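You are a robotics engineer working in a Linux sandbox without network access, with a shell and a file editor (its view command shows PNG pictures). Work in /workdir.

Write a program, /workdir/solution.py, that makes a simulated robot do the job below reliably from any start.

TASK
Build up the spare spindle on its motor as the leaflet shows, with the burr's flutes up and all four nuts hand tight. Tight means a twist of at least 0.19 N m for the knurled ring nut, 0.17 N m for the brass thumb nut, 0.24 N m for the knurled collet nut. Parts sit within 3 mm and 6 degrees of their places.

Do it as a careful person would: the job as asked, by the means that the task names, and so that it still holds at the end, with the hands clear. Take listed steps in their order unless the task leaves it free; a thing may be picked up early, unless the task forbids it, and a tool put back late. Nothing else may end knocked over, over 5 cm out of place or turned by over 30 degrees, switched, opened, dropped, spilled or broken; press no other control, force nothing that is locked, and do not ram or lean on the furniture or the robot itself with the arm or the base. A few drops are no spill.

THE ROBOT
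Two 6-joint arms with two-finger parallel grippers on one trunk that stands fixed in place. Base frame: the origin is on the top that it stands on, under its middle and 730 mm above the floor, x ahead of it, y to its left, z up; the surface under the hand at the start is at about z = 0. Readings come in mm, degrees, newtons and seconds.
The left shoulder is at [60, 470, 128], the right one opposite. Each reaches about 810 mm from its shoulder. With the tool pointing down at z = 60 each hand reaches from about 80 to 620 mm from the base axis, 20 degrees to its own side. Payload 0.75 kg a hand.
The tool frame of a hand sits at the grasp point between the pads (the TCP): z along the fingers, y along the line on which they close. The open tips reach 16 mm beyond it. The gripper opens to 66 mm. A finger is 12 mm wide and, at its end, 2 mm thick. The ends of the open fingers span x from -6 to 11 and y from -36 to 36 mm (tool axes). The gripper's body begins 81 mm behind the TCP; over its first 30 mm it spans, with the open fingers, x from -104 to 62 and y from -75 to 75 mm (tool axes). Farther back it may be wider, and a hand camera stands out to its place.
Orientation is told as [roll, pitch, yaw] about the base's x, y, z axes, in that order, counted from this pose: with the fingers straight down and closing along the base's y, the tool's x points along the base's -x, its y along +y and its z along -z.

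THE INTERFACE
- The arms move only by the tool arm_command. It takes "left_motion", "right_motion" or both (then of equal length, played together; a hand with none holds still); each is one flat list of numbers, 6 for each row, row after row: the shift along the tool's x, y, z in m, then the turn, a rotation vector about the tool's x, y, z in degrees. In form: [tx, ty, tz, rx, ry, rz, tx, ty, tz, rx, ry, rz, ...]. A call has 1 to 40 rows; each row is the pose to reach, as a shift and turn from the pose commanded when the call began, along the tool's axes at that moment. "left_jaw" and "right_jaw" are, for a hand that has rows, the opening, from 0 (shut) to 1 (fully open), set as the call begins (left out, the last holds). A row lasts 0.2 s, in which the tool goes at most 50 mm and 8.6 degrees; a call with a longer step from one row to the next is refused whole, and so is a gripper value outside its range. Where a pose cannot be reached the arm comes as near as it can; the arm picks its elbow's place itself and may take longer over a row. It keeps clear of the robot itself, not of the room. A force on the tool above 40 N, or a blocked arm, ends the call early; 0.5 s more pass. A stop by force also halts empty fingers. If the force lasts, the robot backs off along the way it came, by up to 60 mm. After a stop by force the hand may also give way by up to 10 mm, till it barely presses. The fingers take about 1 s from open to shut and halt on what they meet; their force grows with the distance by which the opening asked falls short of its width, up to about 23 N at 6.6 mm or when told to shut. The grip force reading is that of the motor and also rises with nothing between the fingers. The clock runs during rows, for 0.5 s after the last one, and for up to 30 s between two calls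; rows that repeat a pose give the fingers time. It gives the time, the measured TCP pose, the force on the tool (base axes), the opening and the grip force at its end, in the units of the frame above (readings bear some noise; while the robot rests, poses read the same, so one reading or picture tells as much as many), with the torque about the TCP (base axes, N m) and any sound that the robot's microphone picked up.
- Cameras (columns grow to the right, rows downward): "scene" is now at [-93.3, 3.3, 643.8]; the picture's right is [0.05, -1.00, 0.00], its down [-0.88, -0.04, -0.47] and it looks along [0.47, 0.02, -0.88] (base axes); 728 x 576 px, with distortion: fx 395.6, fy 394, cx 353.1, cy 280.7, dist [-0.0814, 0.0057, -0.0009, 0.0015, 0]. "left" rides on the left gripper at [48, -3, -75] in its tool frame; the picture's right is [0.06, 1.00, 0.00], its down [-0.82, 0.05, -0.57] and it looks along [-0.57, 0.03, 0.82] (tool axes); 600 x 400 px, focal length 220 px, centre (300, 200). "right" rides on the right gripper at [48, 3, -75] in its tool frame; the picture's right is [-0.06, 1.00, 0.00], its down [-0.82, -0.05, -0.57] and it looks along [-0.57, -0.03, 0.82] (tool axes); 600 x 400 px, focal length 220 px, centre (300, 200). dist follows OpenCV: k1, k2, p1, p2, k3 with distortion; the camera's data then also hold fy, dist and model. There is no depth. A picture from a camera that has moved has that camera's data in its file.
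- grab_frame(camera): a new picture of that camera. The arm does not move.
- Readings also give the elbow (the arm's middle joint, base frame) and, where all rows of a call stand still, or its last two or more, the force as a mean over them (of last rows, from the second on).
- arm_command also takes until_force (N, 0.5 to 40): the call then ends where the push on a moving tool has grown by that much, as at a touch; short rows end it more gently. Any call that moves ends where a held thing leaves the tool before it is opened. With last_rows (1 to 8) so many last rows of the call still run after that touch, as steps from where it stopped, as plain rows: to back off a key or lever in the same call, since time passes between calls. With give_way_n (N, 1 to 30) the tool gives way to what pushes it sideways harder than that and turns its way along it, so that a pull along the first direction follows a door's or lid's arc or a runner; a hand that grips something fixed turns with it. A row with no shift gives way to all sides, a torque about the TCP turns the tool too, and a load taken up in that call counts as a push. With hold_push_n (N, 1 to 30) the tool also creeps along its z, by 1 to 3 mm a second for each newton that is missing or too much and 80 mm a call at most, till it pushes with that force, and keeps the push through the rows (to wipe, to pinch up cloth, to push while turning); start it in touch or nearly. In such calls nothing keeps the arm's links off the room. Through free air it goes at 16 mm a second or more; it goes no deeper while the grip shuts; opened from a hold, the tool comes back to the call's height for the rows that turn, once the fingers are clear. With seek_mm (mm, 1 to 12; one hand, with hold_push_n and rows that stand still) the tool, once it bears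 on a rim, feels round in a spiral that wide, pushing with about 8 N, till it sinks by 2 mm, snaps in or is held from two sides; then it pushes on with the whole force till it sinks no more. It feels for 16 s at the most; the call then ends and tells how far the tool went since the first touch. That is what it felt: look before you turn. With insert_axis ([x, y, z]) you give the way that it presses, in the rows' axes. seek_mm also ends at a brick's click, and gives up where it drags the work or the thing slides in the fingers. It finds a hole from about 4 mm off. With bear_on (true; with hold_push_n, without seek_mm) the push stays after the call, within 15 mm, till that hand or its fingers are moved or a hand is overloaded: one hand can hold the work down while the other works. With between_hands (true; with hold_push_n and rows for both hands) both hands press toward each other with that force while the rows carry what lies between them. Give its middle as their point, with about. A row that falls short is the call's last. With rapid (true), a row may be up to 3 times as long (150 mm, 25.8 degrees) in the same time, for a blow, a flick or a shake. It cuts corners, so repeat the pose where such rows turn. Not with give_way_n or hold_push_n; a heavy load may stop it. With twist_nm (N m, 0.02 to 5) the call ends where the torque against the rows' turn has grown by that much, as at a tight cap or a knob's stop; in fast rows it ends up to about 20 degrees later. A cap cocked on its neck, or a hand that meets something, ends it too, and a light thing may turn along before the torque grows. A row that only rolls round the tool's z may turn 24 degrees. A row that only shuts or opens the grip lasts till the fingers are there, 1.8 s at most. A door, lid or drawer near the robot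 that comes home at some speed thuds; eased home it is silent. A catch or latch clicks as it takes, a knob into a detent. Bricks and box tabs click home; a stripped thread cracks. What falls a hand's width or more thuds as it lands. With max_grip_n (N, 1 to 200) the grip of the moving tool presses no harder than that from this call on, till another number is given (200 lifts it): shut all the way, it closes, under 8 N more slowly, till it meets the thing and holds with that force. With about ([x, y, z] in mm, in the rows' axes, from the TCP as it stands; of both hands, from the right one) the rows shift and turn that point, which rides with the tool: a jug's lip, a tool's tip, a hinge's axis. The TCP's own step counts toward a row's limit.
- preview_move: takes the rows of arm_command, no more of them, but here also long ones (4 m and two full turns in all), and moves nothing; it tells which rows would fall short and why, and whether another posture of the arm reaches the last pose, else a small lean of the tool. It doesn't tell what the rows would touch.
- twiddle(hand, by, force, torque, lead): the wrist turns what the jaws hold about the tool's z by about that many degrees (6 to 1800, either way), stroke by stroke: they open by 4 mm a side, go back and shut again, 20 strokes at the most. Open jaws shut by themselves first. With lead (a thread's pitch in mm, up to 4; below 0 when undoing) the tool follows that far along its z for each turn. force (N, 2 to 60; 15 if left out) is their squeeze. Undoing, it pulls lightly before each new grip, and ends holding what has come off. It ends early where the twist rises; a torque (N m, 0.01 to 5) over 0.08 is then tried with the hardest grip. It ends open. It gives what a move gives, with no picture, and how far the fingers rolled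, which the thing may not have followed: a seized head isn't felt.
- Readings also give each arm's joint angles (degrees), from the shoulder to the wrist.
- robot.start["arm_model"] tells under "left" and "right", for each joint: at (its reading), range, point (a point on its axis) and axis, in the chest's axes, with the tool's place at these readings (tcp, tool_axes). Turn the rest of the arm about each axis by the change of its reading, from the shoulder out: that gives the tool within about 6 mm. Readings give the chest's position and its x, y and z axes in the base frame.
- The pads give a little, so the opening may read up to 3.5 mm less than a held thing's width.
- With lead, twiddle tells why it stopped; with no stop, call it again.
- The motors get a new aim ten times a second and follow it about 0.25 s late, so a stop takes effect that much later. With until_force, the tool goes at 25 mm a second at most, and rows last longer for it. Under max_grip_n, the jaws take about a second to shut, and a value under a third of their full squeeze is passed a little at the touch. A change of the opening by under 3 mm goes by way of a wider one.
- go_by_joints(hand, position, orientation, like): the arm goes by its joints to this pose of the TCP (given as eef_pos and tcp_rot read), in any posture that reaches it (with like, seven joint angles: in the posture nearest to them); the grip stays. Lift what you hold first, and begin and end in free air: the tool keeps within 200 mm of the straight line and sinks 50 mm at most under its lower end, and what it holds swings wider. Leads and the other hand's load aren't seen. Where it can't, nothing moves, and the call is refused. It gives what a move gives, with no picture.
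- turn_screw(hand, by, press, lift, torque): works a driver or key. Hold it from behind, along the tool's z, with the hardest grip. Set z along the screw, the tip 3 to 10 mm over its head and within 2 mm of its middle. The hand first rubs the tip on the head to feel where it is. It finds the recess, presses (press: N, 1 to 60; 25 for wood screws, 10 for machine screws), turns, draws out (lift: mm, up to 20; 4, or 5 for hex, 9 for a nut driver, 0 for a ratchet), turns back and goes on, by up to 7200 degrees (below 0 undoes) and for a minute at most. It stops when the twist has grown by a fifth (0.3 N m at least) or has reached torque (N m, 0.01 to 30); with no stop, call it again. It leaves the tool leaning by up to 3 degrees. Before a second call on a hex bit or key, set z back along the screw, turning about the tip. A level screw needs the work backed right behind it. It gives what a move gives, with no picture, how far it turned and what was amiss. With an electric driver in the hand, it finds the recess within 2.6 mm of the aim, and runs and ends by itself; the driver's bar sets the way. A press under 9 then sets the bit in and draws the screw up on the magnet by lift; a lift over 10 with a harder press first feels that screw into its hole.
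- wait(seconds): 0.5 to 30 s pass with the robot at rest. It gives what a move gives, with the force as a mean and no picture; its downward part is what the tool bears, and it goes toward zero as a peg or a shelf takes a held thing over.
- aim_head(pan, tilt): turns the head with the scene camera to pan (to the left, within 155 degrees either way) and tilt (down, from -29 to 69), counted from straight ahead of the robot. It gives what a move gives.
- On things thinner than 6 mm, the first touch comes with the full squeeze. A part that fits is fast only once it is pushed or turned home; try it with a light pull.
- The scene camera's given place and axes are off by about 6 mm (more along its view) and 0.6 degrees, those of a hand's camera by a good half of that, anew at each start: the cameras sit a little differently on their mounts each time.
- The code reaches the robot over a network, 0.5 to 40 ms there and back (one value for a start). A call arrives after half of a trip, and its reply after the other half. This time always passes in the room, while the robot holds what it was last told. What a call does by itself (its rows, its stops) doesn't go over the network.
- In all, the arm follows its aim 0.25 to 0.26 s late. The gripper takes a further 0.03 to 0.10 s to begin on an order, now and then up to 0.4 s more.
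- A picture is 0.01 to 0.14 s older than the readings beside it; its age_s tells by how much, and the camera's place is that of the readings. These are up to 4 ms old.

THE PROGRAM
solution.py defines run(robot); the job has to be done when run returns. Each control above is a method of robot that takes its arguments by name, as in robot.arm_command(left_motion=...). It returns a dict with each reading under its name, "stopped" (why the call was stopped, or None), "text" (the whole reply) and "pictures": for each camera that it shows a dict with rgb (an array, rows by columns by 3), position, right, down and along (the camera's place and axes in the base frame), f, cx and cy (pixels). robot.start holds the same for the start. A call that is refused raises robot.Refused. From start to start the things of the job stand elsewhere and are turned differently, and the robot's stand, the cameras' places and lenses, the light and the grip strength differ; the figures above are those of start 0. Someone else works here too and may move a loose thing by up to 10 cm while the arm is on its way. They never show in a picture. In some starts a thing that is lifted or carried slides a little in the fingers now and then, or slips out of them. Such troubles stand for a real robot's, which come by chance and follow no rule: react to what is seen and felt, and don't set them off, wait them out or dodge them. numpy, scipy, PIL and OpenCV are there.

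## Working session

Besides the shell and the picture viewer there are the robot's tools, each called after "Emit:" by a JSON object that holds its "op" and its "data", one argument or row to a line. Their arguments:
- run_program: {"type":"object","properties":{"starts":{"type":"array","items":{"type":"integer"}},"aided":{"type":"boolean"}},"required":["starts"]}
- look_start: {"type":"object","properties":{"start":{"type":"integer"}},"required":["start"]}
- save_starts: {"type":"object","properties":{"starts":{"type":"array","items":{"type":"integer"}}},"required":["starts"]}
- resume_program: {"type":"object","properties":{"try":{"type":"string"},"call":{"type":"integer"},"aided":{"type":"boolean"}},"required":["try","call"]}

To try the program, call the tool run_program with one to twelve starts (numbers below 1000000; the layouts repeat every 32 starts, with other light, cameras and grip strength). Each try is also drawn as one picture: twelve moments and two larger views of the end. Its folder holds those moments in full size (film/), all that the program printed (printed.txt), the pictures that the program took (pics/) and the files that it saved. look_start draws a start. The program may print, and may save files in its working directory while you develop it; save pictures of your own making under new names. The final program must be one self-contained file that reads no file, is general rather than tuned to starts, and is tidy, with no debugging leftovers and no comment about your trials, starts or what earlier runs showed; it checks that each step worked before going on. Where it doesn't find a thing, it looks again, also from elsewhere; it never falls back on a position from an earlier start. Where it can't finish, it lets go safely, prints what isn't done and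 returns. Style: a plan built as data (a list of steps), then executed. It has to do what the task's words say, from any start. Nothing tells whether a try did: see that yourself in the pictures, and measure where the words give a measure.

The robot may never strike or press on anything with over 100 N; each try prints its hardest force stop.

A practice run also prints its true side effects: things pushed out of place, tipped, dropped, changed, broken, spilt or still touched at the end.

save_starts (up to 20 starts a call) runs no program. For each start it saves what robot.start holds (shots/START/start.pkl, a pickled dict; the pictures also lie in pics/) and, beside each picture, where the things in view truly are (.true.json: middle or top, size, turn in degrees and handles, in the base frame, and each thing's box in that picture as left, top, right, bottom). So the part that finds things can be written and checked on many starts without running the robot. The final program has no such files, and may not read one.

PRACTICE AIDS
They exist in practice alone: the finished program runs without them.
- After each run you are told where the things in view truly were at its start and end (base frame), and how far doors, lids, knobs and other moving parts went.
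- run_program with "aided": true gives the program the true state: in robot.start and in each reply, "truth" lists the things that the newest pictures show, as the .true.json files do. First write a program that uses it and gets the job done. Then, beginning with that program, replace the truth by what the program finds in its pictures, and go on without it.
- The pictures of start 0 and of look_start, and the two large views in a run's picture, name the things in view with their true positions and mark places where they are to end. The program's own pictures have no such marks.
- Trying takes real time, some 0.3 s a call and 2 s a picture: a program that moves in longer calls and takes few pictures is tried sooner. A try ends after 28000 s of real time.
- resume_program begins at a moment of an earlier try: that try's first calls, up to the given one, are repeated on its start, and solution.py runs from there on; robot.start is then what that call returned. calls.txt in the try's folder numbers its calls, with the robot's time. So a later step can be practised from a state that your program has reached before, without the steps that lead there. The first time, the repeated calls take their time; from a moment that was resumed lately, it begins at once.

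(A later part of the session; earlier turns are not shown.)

```bash
cd /workdir/dev && cat f_plan.py g_find.py
```

```text
from e_parts import *

# ---------------------------------------------------------------- moving among things


def facing(azimuth, lean, at=(0, 0, 0)):
    """A tool pose whose camera looks along the azimuth, its fingers leaning that way from straight down."""
    return pose(rz(azimuth) @ ry(-lean) @ DOWN, at)


BALLS = np.r_[[30] * 3, 38, [32] * 5, 42, 45]


def arm_room(arm, q, obstacles):
    """The room round the upper arm and the forearm, which are covered with balls."""
    waist, lift, bend = (q + arm.errors[JOINTS])[:3]
    ahead = level(waist)
    upper, offset, fore = (ahead * math.sin(a) + UP * math.cos(a) for a in np.radians([lift, lift + 90, lift + bend]))
    balls = np.r_[np.outer((0.6, 0.8, 1), UPPER_ARM * upper),
                  UPPER_ARM * upper + ELBOW_OFFSET * offset + np.outer(np.arange(8) / 7, FOREARM * fore)]
    return (obstacles.distance(carry(arm.root, balls)) - BALLS).min()


def clearance(arm, q, obstacles, within=30.0):
    """The room round an arm in a posture, with what it holds."""
    T = arm.tool_at(q)
    rooms = [obstacles.room(cloud, T, within) for cloud in hand_clouds(2 * round(arm.gap / 2))]
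    if arm.load:
        rooms.append(obstacles.room(arm.load.shape.cloud, T @ arm.load.T, within))
    return min(*rooms, arm_room(arm, q, obstacles) + 15)


def postures(stations, spacing=36.0):
    """Postures from station to station, about `spacing` mm of the hand's way apart."""
    path = []
    for a, b in itertools.pairwise(stations):
        A, B = (link_poses(np.eye(4), q)[-1] for q in (a, b))
        way = max(norm(A[:3, 3] - B[:3, 3]), 5.0 * np.abs(b - a).max(), 5.0 * norm(between(A, B)[3:]))
        count = max(1, math.ceil(way / spacing))
        path += [a + (b - a) * (k + 1) / count for k in range(count)]
    return path


def raised(arm, q, height):
    """The posture with the tool lifted to a height, drawn in and tipped forward as far as that needs."""
    T = arm.tool_at(q)
    if T[2, 3] >= height:
        return q
    inward = -level(heading(T[:3, 3] - arm.root[:3, 3]))
    for back, tip in sorted(itertools.product((0, 30, 70, 120, 180), (0, 15, 30, 50)), key=lambda v: v[0] + 3 * v[1]):
        R = turn(np.cross(UP, inward) * tip) @ T[:3, :3]
        up = arm.joints(pose(R, np.r_[T[:2, 3], height] + back * inward), 1)
        if joint_room(up) > 0 and np.abs(up - q).max() < 110:
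            return up
    return q


def route(arm, goal, bodies, margin=22.0):
    """A path of postures to the goal that keeps off the bodies."""
    start, obstacles = arm.q, Obstacles(bodies)
    ends = [(arm.tool_at(q)[:3, 3], clearance(arm, q, obstacles, margin)) for q in (start, goal)]
    ways = [[start, goal]]
    for height in (130, 190, 250, 310, 370, 430):
        up, down = raised(arm, start, height), raised(arm, goal, height)
        ways += [[start, up, goal], [start, down, goal], [start, up, down, goal]]
        rest = raised(arm, np.array([(start[0] + goal[0]) / 2, -20, 110, 0, 90, (start[5] + goal[5]) / 2]), height)
        ways.append([start, up, rest, down, goal])
    unique = {np.round(np.unique(way, axis=0), 1).tobytes(): way for way in ways}
    paths = [postures([q for k, q in enumerate(way) if k == 0 or q is not way[k - 1]]) for way in unique.values()]
    best, least = None, np.inf
    for path in sorted(paths, key=len):
        lack = 0.0
        for a, b in itertools.pairwise([start] + path):
            for q in ((a + b) / 2, b):
                at = arm.tool_at(q)[:3, 3]
                need = min([margin] + [room - 1.0 + 0.25 * norm(at - end) for end, room in ends])
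                lack = max(lack, (need - clearance(arm, q, obstacles, margin)) / max(need, 1.0))
            if lack >= least:
                break
        if lack < least:
            best, least = path, lack
        if least <= 0:
            break
    if least > 0.6:
        raise Trouble(f"no free way for the {arm.hand} arm")
    a, b = ([start] + best)[-2:]
    return best[:-1] + [a + (b - a) * share for share in (0.6, 0.9, 1.0)]


def hand_room(arm, T, gaps, obstacles):
    """The room round the fingertips, and that round the rest of the hand and the arm."""
    tips, rest = (obstacles.room(cloud, T, 10) for cloud in hand_clouds(*gaps))
    return tips, min(rest, arm_room(arm, arm.rough_joints(T), obstacles) - 5)


def way_out(arm, T, gap, bodies):
    """A pose to which the open hand can back straight away from T, with room there to open it fully."""
    obstacles, best = Obstacles(bodies), (-np.inf, T)
    needs = np.minimum(hand_room(arm, T, (gap,), obstacles), 3) - 0.5
    options = itertools.product((50, 75, 35), (0, 20, -20, 45, -45, 70, -70, 90), (0, 15, 30))
    for length, slant, lean in sorted(options, key=lambda v: abs(v[0] - 55) + abs(v[1]) + 1.5 * v[2]):
        move = np.r_[ry(-slant) @ (0, 0, -length), 0, -lean, 0]
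        poses = [nudged(T, move * share) for share in (0.08, 0.16, 0.3, 0.45, 0.6, 0.8, 1.0)]
        if min(joint_room(arm.rough_joints(P)) for P in poses[2::2]) > 0:
            merit = min(min(hand_room(arm, poses[-1], (JAW,), obstacles)) / 8 - 1,
                        min((hand_room(arm, P, (gap,), obstacles) - needs).min() for P in poses))
            if merit >= 0:
                return poses[-1]
            best = max(best, (merit, poses[-1]), key=lambda entry: entry[0])
    return best[1]


def viewpoint(arm, target, bodies, azimuth, lean, distance, margin=30.0):
    """A posture, near the wish, from which the hand's camera has the target in plain view."""
    ray, obstacles = np.array([-0.33, 0.0, 0.944]), Obstacles(bodies)
    options = itertools.product((0, 20, -20, 40, -40, 70, -70, 100, -100), (0, 12, -12, 25, -25, 40, -40, 55), (0, 35, 80, 130))
    for swerve, tip, back in sorted(options, key=lambda v: abs(v[0]) + 1.5 * abs(v[1]) + 0.6 * v[2]):
        T = facing(azimuth + swerve, lean + tip, target) @ pose(p=-arm.lens[:3, 3] - ray * (distance + back))
        q = arm.joints(T, 1)
        if joint_room(q) > 3 and clearance(arm, q, obstacles, margin) >= margin - 0.01:
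            eye = carry(T, arm.lens[:3, 3])
            if not any(body.hides(np.array([target + 22 * unit(eye - target)]), eye)[0] for body in bodies):
                return arm.joints(T)
    return None
from f_plan import *

# ---------------------------------------------------------------- finding things


def head_view(robot, gaze):
    robot.aim_head(pan=gaze[0], tilt=gaze[1])
    picture = robot.grab_frame(camera="scene")["pictures"]["scene"]
    return View(picture, camera_of(picture))


def find_motor(view):
    """The motor's pose in the base frame, from a head picture placed in that frame; None if it isn't seen."""
    r, g, b = np.moveaxis(view.soft, 2, 0)
    blue = cv2.morphologyEx(((b > 1.35 * r + 4) & (b > 1.12 * g)).astype(np.uint8), cv2.MORPH_CLOSE, np.ones((9, 9)))
    _, _, stats, middles = cv2.connectedComponentsWithStats(blue)
    best = None
    for k in 1 + np.argsort(-stats[1:, cv2.CC_STAT_AREA])[:3]:
        body = Body(RIG, shift(*view.on_level(middles[k], 20)[:2]) @ shift(25))
        for size, swing_ in ((60, 12), (12, 3), (4, 1)):
            steps = np.array([(x, y, 0, 0, 0, a) for x in np.linspace(-size, size, 21)
                              for y in np.linspace(-size, size, 21) for a in np.linspace(-swing_, swing_, 9)])
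            body.T = nudged(body.T, steps[edge_scores(body, [view], steps, spacing=6)[0].argmax()])
        found = fit(body, [view], spread_of(8, 8, 8, 0.7, 0.7, 2), reaches=(5, 4, 3, 2, 1.5))
        if best is None or found.share * found.count > best.share * best.count:
            best = found
    return best.T if best and best.share > 0.3 else None


def find_leaflet(view):
    """The pose of the leaflet's foot, behind the board, from the rim of its white sheet; None if it isn't seen."""
    points, out = SHEET.solids[0].outline(0, 0, 25)
    white, at = view.soft.min(2), np.array([190.0, 0.0, 0.0])
    for half, step, width in (((60, 420, 6), (6, 6, 2), 6), ((6, 6, 2), (1, 1, 0.25), 3)):
        tries = at + np.array(list(itertools.product(*(np.arange(-h, h + 0.1, s) for h, s in zip(half, step)))))
        poses = np.array([pose(rz(a), (x, y, 0)) @ SHEET_LEAN for x, y, a in tries])
        inner, outer = (view.read(white, view.project(np.einsum("mij,nj->mni", poses[:, :3, :3], points + side * out)
                                                      + poses[:, None, :3, 3])) for side in (-width, width))
        scores = np.clip((inner - outer) / 25, -0.5, 1).mean(1)
        at = tries[scores.argmax()]
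    return pose(rz(at[2]), (*at[:2], 0)) @ shift(-2.5) if scores.max() > 0.45 else None


def downhill(xy, radius):
    """The way down if there is a step in the ground within the radius, else None."""
    ways = level(np.arange(0, 360, 15))[:, :2]
    heights = ground(xy + ways * radius)
    return heading((heights.mean() - heights) @ ways) if np.ptp(heights) else None


def tipped(azimuth, tilt):
    return turn(level(azimuth + 90) * tilt)


def stances(kind, xy):
    """The ways a part may rest here, each as (rotation, whether it rests flat)."""
    slope = downhill(xy, kind.shape.radius + 5)
    ends = (0,) if kind.either_way or kind in (SHIELD, BURR) else (0, 180)
    spins = [rz(a) for a in ((0,) if kind.round else range(0, 180, 12))]
    found = [(ry(end) @ spin, True) for end in ends for spin in spins]
    if kind is not SHIELD:
        found += [(tipped(a, kind.lying) @ rz(a + roll), True) for a in range(0, 180 if kind.either_way else 360, 15)
                  for roll in ((0,) if kind.round else (-15, 0, 15))]
    if slope is not None:
        tilts = {SHIELD: (8,), HOUSING: (15,)}.get(kind, (15, 30, 48, 68))
        ways = (0,) if not kind.round else (0, -30, 30, 180, 150, 210) if kind.width < 20 else (0, -30, 30)
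        found += [(tipped(slope + way, tilt) @ ry(end) @ spin, False)
                  for tilt in tilts for end in ends for spin in spins for way in ways]
    return found


def resting_spread(part, shift_=3.0, turn_=6.0):
    """How far a part may be from where it is thought to rest; one that rests flat keeps its height and tilt."""
    tilt = 1.5 if 0.03 < abs(part.T[2, 2]) < 0.5 else 0.4
    spread = spread_of(shift_, shift_, 0.3, tilt, tilt, turn_) if part.flat else spread_of(*[shift_] * 3, *[turn_] * 3)
    return spread_about(spread, inv(part.T) @ pose(p=part.middle)) + spread_of(0, 0, 0, 0, 0, turn_)


def evidence(part, views, covers, steps=np.zeros((1, 6))):
    """How much the pictures speak for a part, at each of some nudges."""
    scores, count = edge_scores(part, views, steps, covers, 3.0)
    return scores - 0.2 * count


def refined(part, views, covers, shift_=3.0, turn_=6.0):
    """The part laid on the edges of the pictures, and scored by those that it meets and misses."""
    spread, start = resting_spread(part, shift_, turn_), part.T
    for size in (1.0, 0.1):
        steps = scatter(spread * size, 500)
        start = nudged(start, steps[edge_scores(Body(part.shape, start), views, steps, covers, 3.0)[0].argmax()])
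    found = fit(part, views, 2 * spread, covers, (3, 2, 1.5, 1.5), start)
    part.T, part.share = found.T, found.share
    part.score = found.count * (found.share - 0.35 + 0.04 * part.flat)
    DBG.append((part.kind.name[-6:],round(angle(part.T[:3,2],UP)),part.flat,round(found.share,2),found.count,round(part.score)))  # dev
    return part


DBG=[]  # dev
def locate(kind, views, xy, radius, covers, tries=4):
    """The likeliest pose of a part of this kind near xy; the views come with the best one first."""
    span = np.arange(-radius, radius + 0.1, max(1.5, radius / 8))
    grid = np.array([(x, y, z) for x in span for y in span for z in (0, -4, 4)])
    rough = []
    for R, flat in stances(kind, xy):
        part = Part(kind, rested(kind.shape, R, xy))
        ways = grid[::3] if flat else grid
        if flat:
            ways = np.c_[ways[:, :2], ground(xy + ways[:, :2]) - carry(part.T, kind.shape.skin(4)[0])[:, 2].min()]
        scores = evidence(part, views[:3], (), np.c_[ways @ R, np.zeros_like(ways)])
        rough.append((scores.max(), shift(*ways[scores.argmax()]) @ part.T, flat))
    rough.sort(key=lambda entry: -entry[0])
    chosen = [(shift(*BURR_HOLE, MAT), False)] if kind is BURR and norm(np.subtract(xy, BURR_HOLE)) < radius + 15 else []
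    for _, T, flat in rough:
        if all(angle(T[:3, 2], other[:3, 2]) > 25 or not kind.round and angle(T[:3, 0], other[:3, 0]) > 15 for other, _ in chosen):
            if len(chosen) < tries or flat and abs(T[2, 2]) > 0.99 and len(chosen) < tries + 2:
                chosen.append((T, flat))
    near = carry(chosen[0][0], np.array(list(itertools.product(*np.linspace(kind.shape.low - 8, kind.shape.high + 8, 4).T))))
    covers = [body for body in covers if not all(view.shows(near, [body]).sum() == view.shows(near).sum() for view in views)]
    return max((refined(Part(kind, T, flat), views, covers) for T, flat in chosen), key=lambda part: part.score)


CELL = 3.0
FIELD = np.stack(np.meshgrid(np.arange(-321, 340, CELL), np.arange(-522, 520, CELL), indexing="ij"), -1)
PLACES = np.dstack([FIELD, ground(FIELD.reshape(-1, 2)).reshape(FIELD.shape[:2])])

# In this order the parts are looked for: the colour that gives them away, and the size of the patch that it makes.
CLUES = (("red", 20, (BEARING,)), ("blue", 18, (RING_NUT,)), ("orange", 17, (DUST_RING,)), ("purple", 5, (BURR,)),
         ("brass", 15, (SPACER, THUMB_NUT)), ("black", 38, (SHIELD,)), ("odd", 30, (HOUSING,)),
         ("odd", 8, (COLLET_NUT, COLLET, DOWEL)), ("upright", 0, (DOWEL,)))
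SURE = 0.62               # a share of its edges that leaves little doubt about a part


@functools.lru_cache(24)
def tints(view):
    """Masks of the colours that the parts have; the green mat serves to judge them."""
    mat = PLACES[::4, ::4][PLACES[::4, ::4, 2] == MAT]
    mat = mat[view.shows(mat + UP, [Body(RIG, np.eye(4))])]
    green = np.median(view.read(view.soft, view.project(mat)), 0) if len(mat) > 40 else (130, 150, 135)
    r, g, b = np.moveaxis(np.log(view.soft / np.float32(green) + 0.03), 2, 0)
    red, blue, light = r - g, b - g, (r + g + b) / 3
    grey = (red > 0.045) & (red < 0.19) & (blue > 0.01) & (blue < 0.17) & (view.soft.max(2) < 245)
    edgy = cv2.morphologyEx((norm(view.grain, axis=2) > 0.3).astype(np.uint8), cv2.MORPH_CLOSE, np.ones((5, 5))) > 0
    return {"blue": (red < -0.12) & (blue > 0.3), "orange": (red > 0.42) & (blue < -0.2) & (blue > -1.15 * red),
            "brass": (blue < -0.38) & (blue < -1.3 * red), "red": (red > 0.38) & (np.abs(blue) < 0.14),
            "purple": (red > 0.25) & (blue > 0.2), "black": grey & (light < -0.3), "odd": grey | edgy}


def bare(view, bodies):
    """A mask of where the picture should show nothing but the table, the mat and unknown things."""
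    free = view.open & view.outline(np.r_[PLACES[::13, ::15], PLACES[::13, ::15] + 30 * UP].reshape(-1, 3))
    for body, solid in ((body, solid) for body in bodies for solid in body.shape.solids):
        if solid is not BOARD:
            free &= 1 - view.outline(carry(body.T, solid.hull), 4)
    rims = view.project(np.concatenate([BOARD.outline(BOARD.r, z, 1.0)[0] for z in (0, MAT / 2, MAT)]))
    u, v = rims[(rims > 0).all(1) & (rims < view.size - 1).all(1)].round().astype(int).T
    lines = np.zeros_like(free)
    lines[v, u] = 1
    return free & (1 - cv2.dilate(lines, np.ones((7, 7))))


def spots(views, bodies, colour, radius, count):
    """The places where most views agree on an unknown patch of this colour and size, the clearest first."""
    tally, seen = np.zeros((2, 2, *FIELD.shape[:2]))
    for view in views:
        free, near = bare(view, bodies), np.minimum(view.f / norm(PLACES - view.eye, axis=2), 1.0)
        for k, height in enumerate((5, 20)):
            uv = view.project(PLACES + height * UP)
            seen[k] += near * view.read(free, uv)
            tally[k] += near * view.read(free & tints(view)[colour], uv)
    disc = cv2.getStructuringElement(cv2.MORPH_ELLIPSE, (2 * round(radius / CELL) + 1,) * 2).astype(float)
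    votes = cv2.filter2D((tally / (seen + 0.2)).max(0), -1, disc / disc.sum(), borderType=cv2.BORDER_CONSTANT)
    found = []
    while len(found) < count and votes.max() > (0.25 if colour == "odd" else 0.04):
        found.append(FIELD.reshape(-1, 2)[votes.argmax()])
        votes[norm(FIELD - found[-1], axis=2) < radius + 16] = 0
    return found


def nearest_views(views, xy, covers, count=4):
    """The views that show a place best."""
    points = np.r_[xy, ground(np.array([xy]))] + np.array([(9, 0, 8), (-9, 0, 8), (0, 9, 8), (0, -9, 8), (0, 0, 20)])
    merits = [view.shows(points, covers).mean() * view.f / norm(view.eye - points[-1]) for view in views]
    return [views[k] for k in np.argsort(merits)[::-1][:count] if merits[k] > 0.3 * max(merits)]


def comb(kind, views, bodies, count):
    """The places where the edges of the pictures best suit a slim part that stands upright."""
    offsets = np.array(list(itertools.product(np.arange(-24, 24, 1.5), repeat=2)))
    obstacles, found = Obstacles(bodies), []
    for xy in FIELD[8::16, 8::16].reshape(-1, 2):
        feet = np.c_[xy + offsets, ground(xy + offsets)]
        feet = feet[obstacles.distance(feet + 8 * UP) > kind.width / 2]
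        if len(feet) and (near := nearest_views(views, xy, bodies[:1], 5)):
            part = Part(kind, shift(*xy, MAT))
            scores = evidence(part, near, (), np.c_[feet - part.T[:3, 3], 0 * feet])
            found.append((scores.max(), feet[scores.argmax(), :2]))
    return [xy for score, xy in sorted(found, key=lambda entry: -entry[0])[:count] if score > 0]


def suspects(views, bodies, colour, radius, count):
    """Places that are worth trying for parts of this colour."""
    if colour == "upright":
        return comb(DOWEL, views, bodies, count + 3)
    return [np.array(BURR_HOLE, float)] * (colour == "purple") + spots(views, bodies, colour, radius, count + 1 + 2 * (colour == "odd"))


def search(views, covers, known):
    """The parts of the kit that these pictures show, besides the known ones; and places that need a closer look."""
    parts, unclear = list(known), []
    for colour, radius, kinds in CLUES:
        lacking = {kind: kind.count - sum(part.kind is kind for part in parts) for kind in kinds}
        count, options = sum(lacking.values()), []
        for xy in suspects(views, covers + parts, colour, radius, count) if count else ():
            sure = [part for part in options if part.share > SURE]
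            if len(sure) >= count and len(kinds) == 1:
                break
            if not any(norm(part.middle[:2] - xy) < part.shape.radius + 6 for part in sure):
                if near := nearest_views(views, xy, covers):
                    options += [locate(kind, near, xy, 7 + radius / 2, covers + parts) for kind in kinds if lacking[kind]]
        for part in sorted(options, key=lambda part: -part.score):
            if lacking[part.kind] and not any(part.meets(other) for other in parts):
                if part.share > 0.42 and part.score > 18:
                    lacking[part.kind] -= 1
                    parts.append(part)
                elif part.score > 0:
                    unclear.append(part)
    return parts[len(known):], sorted(unclear, key=lambda part: -part.score)
```

```bash
cd /workdir/dev && cat h_grip.py i_bench.py
```

```text
from g_find import *

# ---------------------------------------------------------------- choosing a grip

BACK_OFF = 50.0           # from where the open hand looks at what it is about to take
LIFT = 26.0
SPARES = (14.0, 7.0)      # by which the jaws open wider than a part: as a rule, and in a tight spot
REACHES = (6, 4.5, 3, 1.5, 0, -1.5, -3)
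FLIP = pose(ry(180))


def pinch(spin, lean, height, reach):
    """The tool's pose in a part's frame; the fingertips reach so far past the part's axis."""
    return facing(spin, lean, (0, 0, height)) @ shift(-min(2.0, abs(lean) / 10), 0, reach - TIP)


def opening_for(kind, spare=SPARES[0]):
    return min(JAW, kind.width + spare)


def strain(arm, T):
    """How awkward a tool pose is for an arm; infinite out of its reach."""
    q = arm.rough_joints(T)
    room = joint_room(q)
    if room < 3:
        return np.inf
    return (max(0, 42 - q[2]) / 7 + max(0, q[2] - 140) / 8 + max(0, 35 - q[4]) / 8 + max(0, 12 - room) / 8
            + abs(q[3]) / 45 + abs(q[5]) / 200 + max(0, abs(q[5]) - 100) / 20)


@dataclass
class Place:
    """Where a part is to go, straight down from above. Heights are those of its foot."""
    at: tuple
    seat: float               # where it comes to rest
    ledges: tuple = ()        # where it may catch on its way, from the top down
    guide: float = 0.0        # the height on the part that has to be led best
    turns: range = range(0, 360, 10)      # by which it may be turned about its axis
    stance: np.ndarray = field(default_factory=lambda: np.eye(3))
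    cost: float = 0.0

    @property
    def T(self):
        return pose(self.stance, (*self.at, self.seat))

    @property
    def top(self):
        return max(self.ledges, default=self.seat)


@dataclass
class Grip:
    """A way to take a part and to bring it to a place."""
    arm: Arm
    take: np.ndarray          # the tool's pose as it takes the part
    opening: float
    hold: np.ndarray          # the part's pose in the tool's frame
    place: Place
    put: np.ndarray           # the part's pose there
    cost: float


def ways_to_put(arm, kind, hold, place):
    """Poses of a held part that suit a place, the easiest for the arm first, each with its cost."""
    found = []
    for spin in place.turns:
        T = shift(z=0.5) @ place.T @ pose(rz(spin))
        tool = T @ inv(hold)
        if tool[2, 2] < 0 and (abs(tool[2, 1]) < 0.09 or not kind.round or T[2, 2] > 0.7):
            found.append((max(strain(arm, tool), 0.8 * strain(arm, shift(z=place.top - place.seat + 16) @ tool)), T))
    return sorted((entry for entry in found if entry[0] < np.inf), key=lambda entry: entry[0])


def best_put(arm, kind, hold, places, obstacles):
    """For a part that is held so, the best (cost, place, pose there); None if there is no room at any."""
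    best, gaps = None, (kind.width, opening_for(kind))
    ways = [(cost + place.cost, place, T) for place in places for cost, T in ways_to_put(arm, kind, hold, place)]
    for cost, place, T in sorted(ways, key=lambda entry: entry[0])[:60]:
        if best and cost > best[0]:
            break
        tips, rest = hand_room(arm, T @ inv(hold), gaps, obstacles)
        if tips > 0.8 and rest > 3:
            cost += max(0, 2.5 - tips) + max(0, 10 - rest) / 2
            if best is None or cost < best[0]:
                best = cost, place, T
    return best


def pinches(part, arms, leans):
    """All pinches of a part that an arm can reach, as (cost, arm, the part's pose, spin, lean, height)."""
    kind, found = part.kind, []
    for T in [part.T] + [part.T @ shift(z=kind.shape.high[2]) @ FLIP] * kind.either_way:
        up = T[2, :3]
        first = heading(up) if norm(up[:2]) > 0.05 else 0 if not kind.round else -heading(T[:3, 0])
        for spin, lean in itertools.product(first + np.arange(0, 360, 15), leans):
            R = T[:3, :3] @ facing(spin, lean)[:3, :3]
            if R[2, 2] > -0.35 or abs(R[2, 1]) > 0.45:
                continue
            for arm, (rank, height) in itertools.product(arms, enumerate(kind.heights)):
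                tool = T @ pinch(spin, lean, height, 4)
                if (cost := strain(arm, tool)) < np.inf:
                    cost = (max(cost, strain(arm, tool @ shift(z=-BACK_OFF)) - 1, strain(arm, shift(z=LIFT) @ tool) - 1)
                            + leans[lean] + 0.4 * rank
                            + 8 * abs(R[2, 1]) + 3.4 * (1 + R[2, 2]))
                    found.append((cost, arm, T, spin, lean, height))
    return sorted((entry for entry in found if entry[0] < np.inf), key=lambda entry: entry[0])


def choose_grip(part, places, arms, bodies, leans, shunned=(), spare=SPARES[0]):
    """The best way to bring a part to one of the places in one go, or None. Tool poses that failed are shunned."""
    kind, best, puts = part.kind, None, {}
    gaps, obstacles, itself = (kind.width, opening_for(kind, spare)), Obstacles(bodies), Obstacles([part])
    least = min((place.cost for place in places), default=None)
    for cost, arm, T, spin, lean, height in pinches(part, arms, leans) if places else ():
        if best and cost + least + 0.5 > best.cost:
            break
        for reach in REACHES:
            hold = inv(pinch(spin, lean, height, reach))
            take = T @ inv(hold)
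            key = arm.hand, lean, height, reach, round(spin) * (not kind.round)
            if puts.get(key, True) is None:
                continue
            if min(itself.room(cloud, take, 3) for cloud in hand_clouds(kind.width + 6)) < 2.0:
                continue
            tips, rest = hand_room(arm, take, gaps, obstacles)
            if rest < 1.5 and reach == REACHES[0] and hand_room(arm, take @ shift(z=-9), gaps, obstacles)[1] < 3:
                break
            if tips < 1.0 or rest < 3 or min(hand_room(arm, take @ shift(z=-BACK_OFF), (JAW,), obstacles)) < 5:
                continue
            if min(min(hand_room(arm, take @ shift(z=-back), gaps[1:], obstacles)) for back in (12, 28)) < 1.0:
                continue
            if key not in puts:
                puts[key] = best_put(arm, kind, inv(pinch(spin * (not kind.round), lean, height, reach)), places, obstacles)
            if puts[key]:
                total = cost + puts[key][0] + (REACHES[0] - reach) / 4 + max(0, 1.8 - tips) + max(0, 10 - rest) / 2
                total += 4 * sum(norm(between(take, other)) < 28 for other in shunned)
                if best is None or total < best.cost:
                    best = Grip(arm, take, gaps[1], hold, puts[key][1], puts[key][2] @ pose(rz(-spin * kind.round)), total)
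                if tips > 1.8:
                    break
    return best


def free_spots(kind, arms, bodies, count):
    """Level spots with room for a part and a hand, first those that suit all of these arms."""
    obstacles, found = Obstacles(bodies), []
    round_it = np.concatenate([r * level(np.arange(0, 360, 20)) for r in (0, kind.shape.radius + 10, kind.shape.radius + 26)])
    for at in PLACES[30:-30:8, 50:-50:8].reshape(-1, 3):
        if at[2] <= MAT and downhill(at[:2], kind.shape.radius + 8) is None and obstacles.distance(at + 7 * UP + round_it).min() > 6:
            strains = [min(strain(arm, facing(heading(at - arm.root[:3, 3]), lean, at + 25 * UP)) + lean / 25
                           for lean in (0, 25)) for arm in arms]
            crowding = max(0, 110 - obstacles.distance(at + [115 * UP])[0]) / 12
            found.append((np.minimum(strains, 7).sum() + crowding + (at[2] < MAT), at[:2]))
    chosen = []
    for _, xy in sorted(found, key=lambda entry: entry[0]):
        if len(chosen) < count and all(norm(xy - other) > 70 for other in chosen):
            chosen.append(xy)
    return chosen


def standing_places(kind, arms, bodies):
    """Places for a part on its foot: some for both arms, and one that is handy for each."""
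    spots_ = free_spots(kind, arms, bodies, 4) + [xy for arm in arms for xy in free_spots(kind, [arm], bodies, 1)]
    return [Place(tuple(xy), ground(xy[None])[0]) for xy in spots_]


def lying_places(kind, arms, bodies):
    """Places for a part on its side, with its top towards an arm, which can then stand it up."""
    places = []
    for arm in arms:
        for xy in free_spots(kind, [arm], bodies, 3):
            azimuth = heading(arm.root[:2, 3] - xy)
            T = rested(kind.shape, tipped(azimuth, kind.lying) @ rz(azimuth), xy)
            places.append(Place(tuple(T[:2, 3]), T[2, 3], turns=range(0, 360, 10 if kind.round else 180), stance=T[:3, :3]))
    return places


EASY_LEANS = {lean: (abs(lean - 20) / 30) ** 2 for lean in range(-20, 71, 10)}
WIDE_LEANS = EASY_LEANS | {lean: -lean / 15 for lean in range(-60, -29, 10)}
ALL_LEANS = {lean: abs(abs(lean) - 90) / 60 for lean in range(-150, 151, 10) if abs(lean) > 35}
DETOUR = 5.0              # the cost of putting a part down on the way


def cheapest(*grips):
    return min(filter(None, grips), key=lambda grip: grip.cost, default=None)


def plan_grip(part, place, leans, arms, bodies, shunned=()):
    """The next grip that gets a part to its place: straight there, or first to where it can be taken better."""
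    kind = part.kind

    def direct(part, *more):
        return choose_grip(part, [place], arms, bodies, leans, *more)

    def standing_up(part, *more):
        return choose_grip(part, stops, arms, bodies, WIDE_LEANS, *more)

    def priced(places, *ways):
        """Those places from which the part can go on, with what that costs."""
        for stop in places:
            onward = cheapest(*(way(Part(kind, stop.T)) for way in ways))
            stop.cost = DETOUR + onward.cost if onward else np.inf
        return [stop for stop in places if stop.cost < np.inf]

    stops = sides = None
    for spare in SPARES:
        best = direct(part, shunned, spare)
        if not best or best.cost > 10:
            stops = stops or priced(standing_places(kind, arms, bodies), direct)
            best = cheapest(best, standing_up(part, shunned, spare))
        if part.T[2, 2] < 0.9 and (not best or best.cost > 14):
            sides = sides or priced(lying_places(kind, arms, bodies), direct, standing_up)
            best = cheapest(best, choose_grip(part, sides, arms, bodies, ALL_LEANS, shunned, spare))
        if best:
            return best
    return None
from h_grip import *

# ---------------------------------------------------------------- the bench

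RESTS = {"left": np.array([-12.0, -35.0, 112.0, 0.0, 100.0, 0.0]), "right": np.array([12.0, -35.0, 112.0, 0.0, 100.0, 0.0])}
GAZES = ((3, 55), (3, 65), (20, 50), (-15, 50))

# Views that cover the bench: (point looked at, azimuth, lean, distance).
SURVEY = {
    "left": (((0, 130, MAT), -65, -5, 330), ((-130, 200, 0), -100, -10, 260), ((40, 350, 0), -25, -10, 270),
             ((180, 220, 0), -35, 0, 250), ((150, 20, MAT), -75, 10, 250)),
    "right": (((0, -130, MAT), 65, -5, 330), ((-130, -190, 0), 100, -10, 250), ((10, -340, 0), 30, -10, 250),
              ((120, -230, MAT), 60, -10, 240), ((130, -60, MAT), 75, 10, 250))}


class Bench:
    """The robot, and what it knows of the things before it. Poses are told in the motor's frame."""

    def __init__(self, robot):
        self.robot = robot
        self.rig, self.leaflet, self.parts = Body(RIG, np.eye(4)), [], []
        self.views, self.unclear = [], []         # pictures since a part was last moved, and what they leave open
        motor = next((T for gaze in GAZES if (T := find_motor(head_view(robot, gaze))) is not None), None)
        if motor is None:
            raise Trouble("the motor is not in sight")
        stand = inv(pose(rz(heading(motor[:3, 0])), (*motor[:2, 3], 0)))
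        self.fixtures = fixtures(stand)
        self.arms = {hand: Arm(robot, hand, stand) for hand in HANDS}

    def now(self): return max(arm.reply['time'] for arm in self.arms.values()), self.robot.n  # dev
    def bodies(self, *but):
        return [self.rig] + self.fixtures + self.leaflet + [part for part in self.parts if part not in but]

    def covers(self):
        """What may hide a loose part, other than loose parts."""
        return [self.rig] + self.fixtures[1:] + self.leaflet

    def loose(self, kind=None):
        return [part for part in self.parts if not part.fitted and kind in (None, part.kind)]

    def forget(self, part):
        self.parts.remove(part)
        self.views, self.unclear = [], [part]

    # -- moving

    def go(self, arm, goal):
        """Takes an arm to a posture, with the other one out of its way."""
        if goal is not RESTS[arm.hand]:
            self.rest(arm)
        if arm.was_stopped:
            arm.reset_aim()
        path = route(arm, goal, self.bodies(), 22 if len(arm.sights) > 1 else 50)
        arm.sag *= 0.4
        stopped = arm.follow(path + path[-1:] * 2, None if arm.load else JAW)
        if stopped:
            raise Trouble(f"the {arm.hand} arm was stopped on its way: {stopped}")

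    def rest(self, *but):
        for arm in self.arms.values():
            if arm not in but and np.abs(arm.q - RESTS[arm.hand]).max() > 8:
                self.go(arm, RESTS[arm.hand])

    # -- looking

    def look(self, arm):
        """A picture from a hand, placed by the motor and the board in it."""
        view = arm.snap()
        held = [Body(arm.load.shape, arm.tool @ arm.load.T)] if arm.load else []
        arm.sight(view, self.rig, held + self.parts)
        view.discount([self.rig] + self.leaflet[:1])
        return view

    def look_over(self, gaze):
        """Adds a picture from the head."""
        self.rest()
        view = head_view(self.robot, gaze)
        if (motor := find_motor(view)) is not None:
            view.camera = inv(motor) @ view.camera
            if not self.leaflet and (foot := find_leaflet(view)) is not None:
                self.leaflet = [Body(SHEET, foot @ SHEET_LEAN), Body(SHEET_FOOT, foot)]
            view.discount([self.rig] + self.leaflet[:1])
            self.views.append(view)
            keep(view, 'head')  # dev

    def look_at(self, arm, target, azimuth, lean, distance, margin=24.0, but=()):
        """Adds a picture from a hand; none if the hand cannot get there."""
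        goal = viewpoint(arm, np.array(target, float), self.bodies(*but), azimuth, lean, distance, margin if arm.sights else 70)
        if goal is None:
            return []
        self.go(arm, goal)
        self.views.append(self.look(arm))
        keep(self.views[-1], 'survey' if distance > 235 else 'near', at=target)  # dev
        return self.views[-1:]

    def nearer_arm(self, point):
        return min(self.arms.values(), key=lambda arm: norm(point - arm.root[:3, 3]))

    def survey(self, hands=HANDS, swerve=0):
        for hand in hands:
            for target, azimuth, lean, distance in SURVEY[hand]:
                self.look_at(self.arms[hand], target, azimuth + swerve, lean, distance, 30)

    def note_parts(self):
        found, self.unclear = search(self.views, self.covers(), self.parts)
        self.parts += found
        log('  found', [(p.kind.name[-8:], p.middle.round().tolist(), round(p.tilt), round(p.share, 2)) for p in found], 'unclear', [(p.kind.name[-8:], p.middle.round().tolist(), round(p.score)) for p in self.unclear])  # dev

    def take_stock(self):
        """Finds the leaflet and the parts."""
        for gaze in GAZES:
            if not self.leaflet:
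                self.look_over(gaze)
        self.survey()
        self.note_parts()
        for kind in KINDS:
            with contextlib.suppress(Lost):
                self.seek(kind, kind.count, 1)

    def seek(self, kind, count, rounds=3):
        """Looks further and further afield until so many loose parts of a kind are known."""
        def enough():
            return len(self.loose(kind)) >= count

        for last in [part for part in self.unclear if part.kind is kind and not self.views and not enough()]:
            arm = self.nearer_arm(last.middle)
            self.look_at(arm, last.middle, heading(last.middle - arm.root[:3, 3]), -10, 300)
            self.note_parts()
        for gaze, swerve in zip(GAZES, (0, 30, -30)[:rounds]):
            if not enough() and (swerve or len(self.views) < 8):
                self.views = []
                self.look_over(gaze)
                self.survey(swerve=swerve)
                self.parts = [part for part in self.parts if part.fitted]
                self.note_parts()
            tried = []
            for guess in [part for part in self.unclear if part.kind is kind]:
                if not enough() and len(tried) < 5 and all(norm(guess.middle - other.middle) > 20 for other in tried):
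                    tried.append(guess)
                    if not any(guess.meets(part) for part in self.parts):
                        self.inspect(guess)
        if not enough():
            raise Lost(f"the {kind.name} is nowhere to be seen")

    def inspect(self, part):
        """Looks closely at a part, from two sides unless it plainly stands upright; None if it isn't there."""
        arm, views, found = self.nearer_arm(part.middle), [], part
        azimuth, covers = heading(part.middle - arm.root[:3, 3]), self.covers() + [p for p in self.parts if p is not part]
        kinds = next(kinds for _, _, kinds in CLUES if part.kind in kinds)
        kinds = [kind for kind in kinds if kind is part.kind or sum(p.kind is kind for p in self.parts) < kind.count]
        for swerve, lean in ((0, 25), (80, 0), (-80, 0)):
            views += self.look_at(arm, found.middle, azimuth + swerve, lean, 115 + 1.5 * part.shape.radius, but=[part])
            if views:
                found = max((locate(kind, views, part.middle[:2], 8, covers) for kind in kinds), key=lambda p: p.score)
                log('  inspect', found.kind.name, found.middle, round(angle(found.T[:3, 2], UP)), found.flat, round(found.share, 2), round(found.score), true(self, found.kind, found.middle))  # dev
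                keep(views[-1], 'inspect', bodies=[(found.kind.name, found.T)])  # dev
                if found.share > SURE and (found.flat and found.tilt < 3 or len(views) > 1) or found.share < 0.3:
                    break
        if found.share < 0.45:
            if part in self.parts:
                self.forget(part)
            return None
        self.parts = [other for other in self.parts if other is not part] + [found]
        return found

    def fetchable(self, kind, xy):
        """A loose part of this kind, just seen from close by; of two, the one that lies to the side of xy."""
        self.seek(kind, 1)
        part = max(self.loose(kind), key=lambda part: part.middle[1] * np.sign(xy[1] + 0.5) + 1000 * (part.middle[2] > FLANGE))
        if part.middle[2] > FLANGE:
            return part
        found = self.inspect(part)
        if found is None or found.kind is not kind:
            raise Lost(f"the {kind.name} is not where it was")
        return found
```

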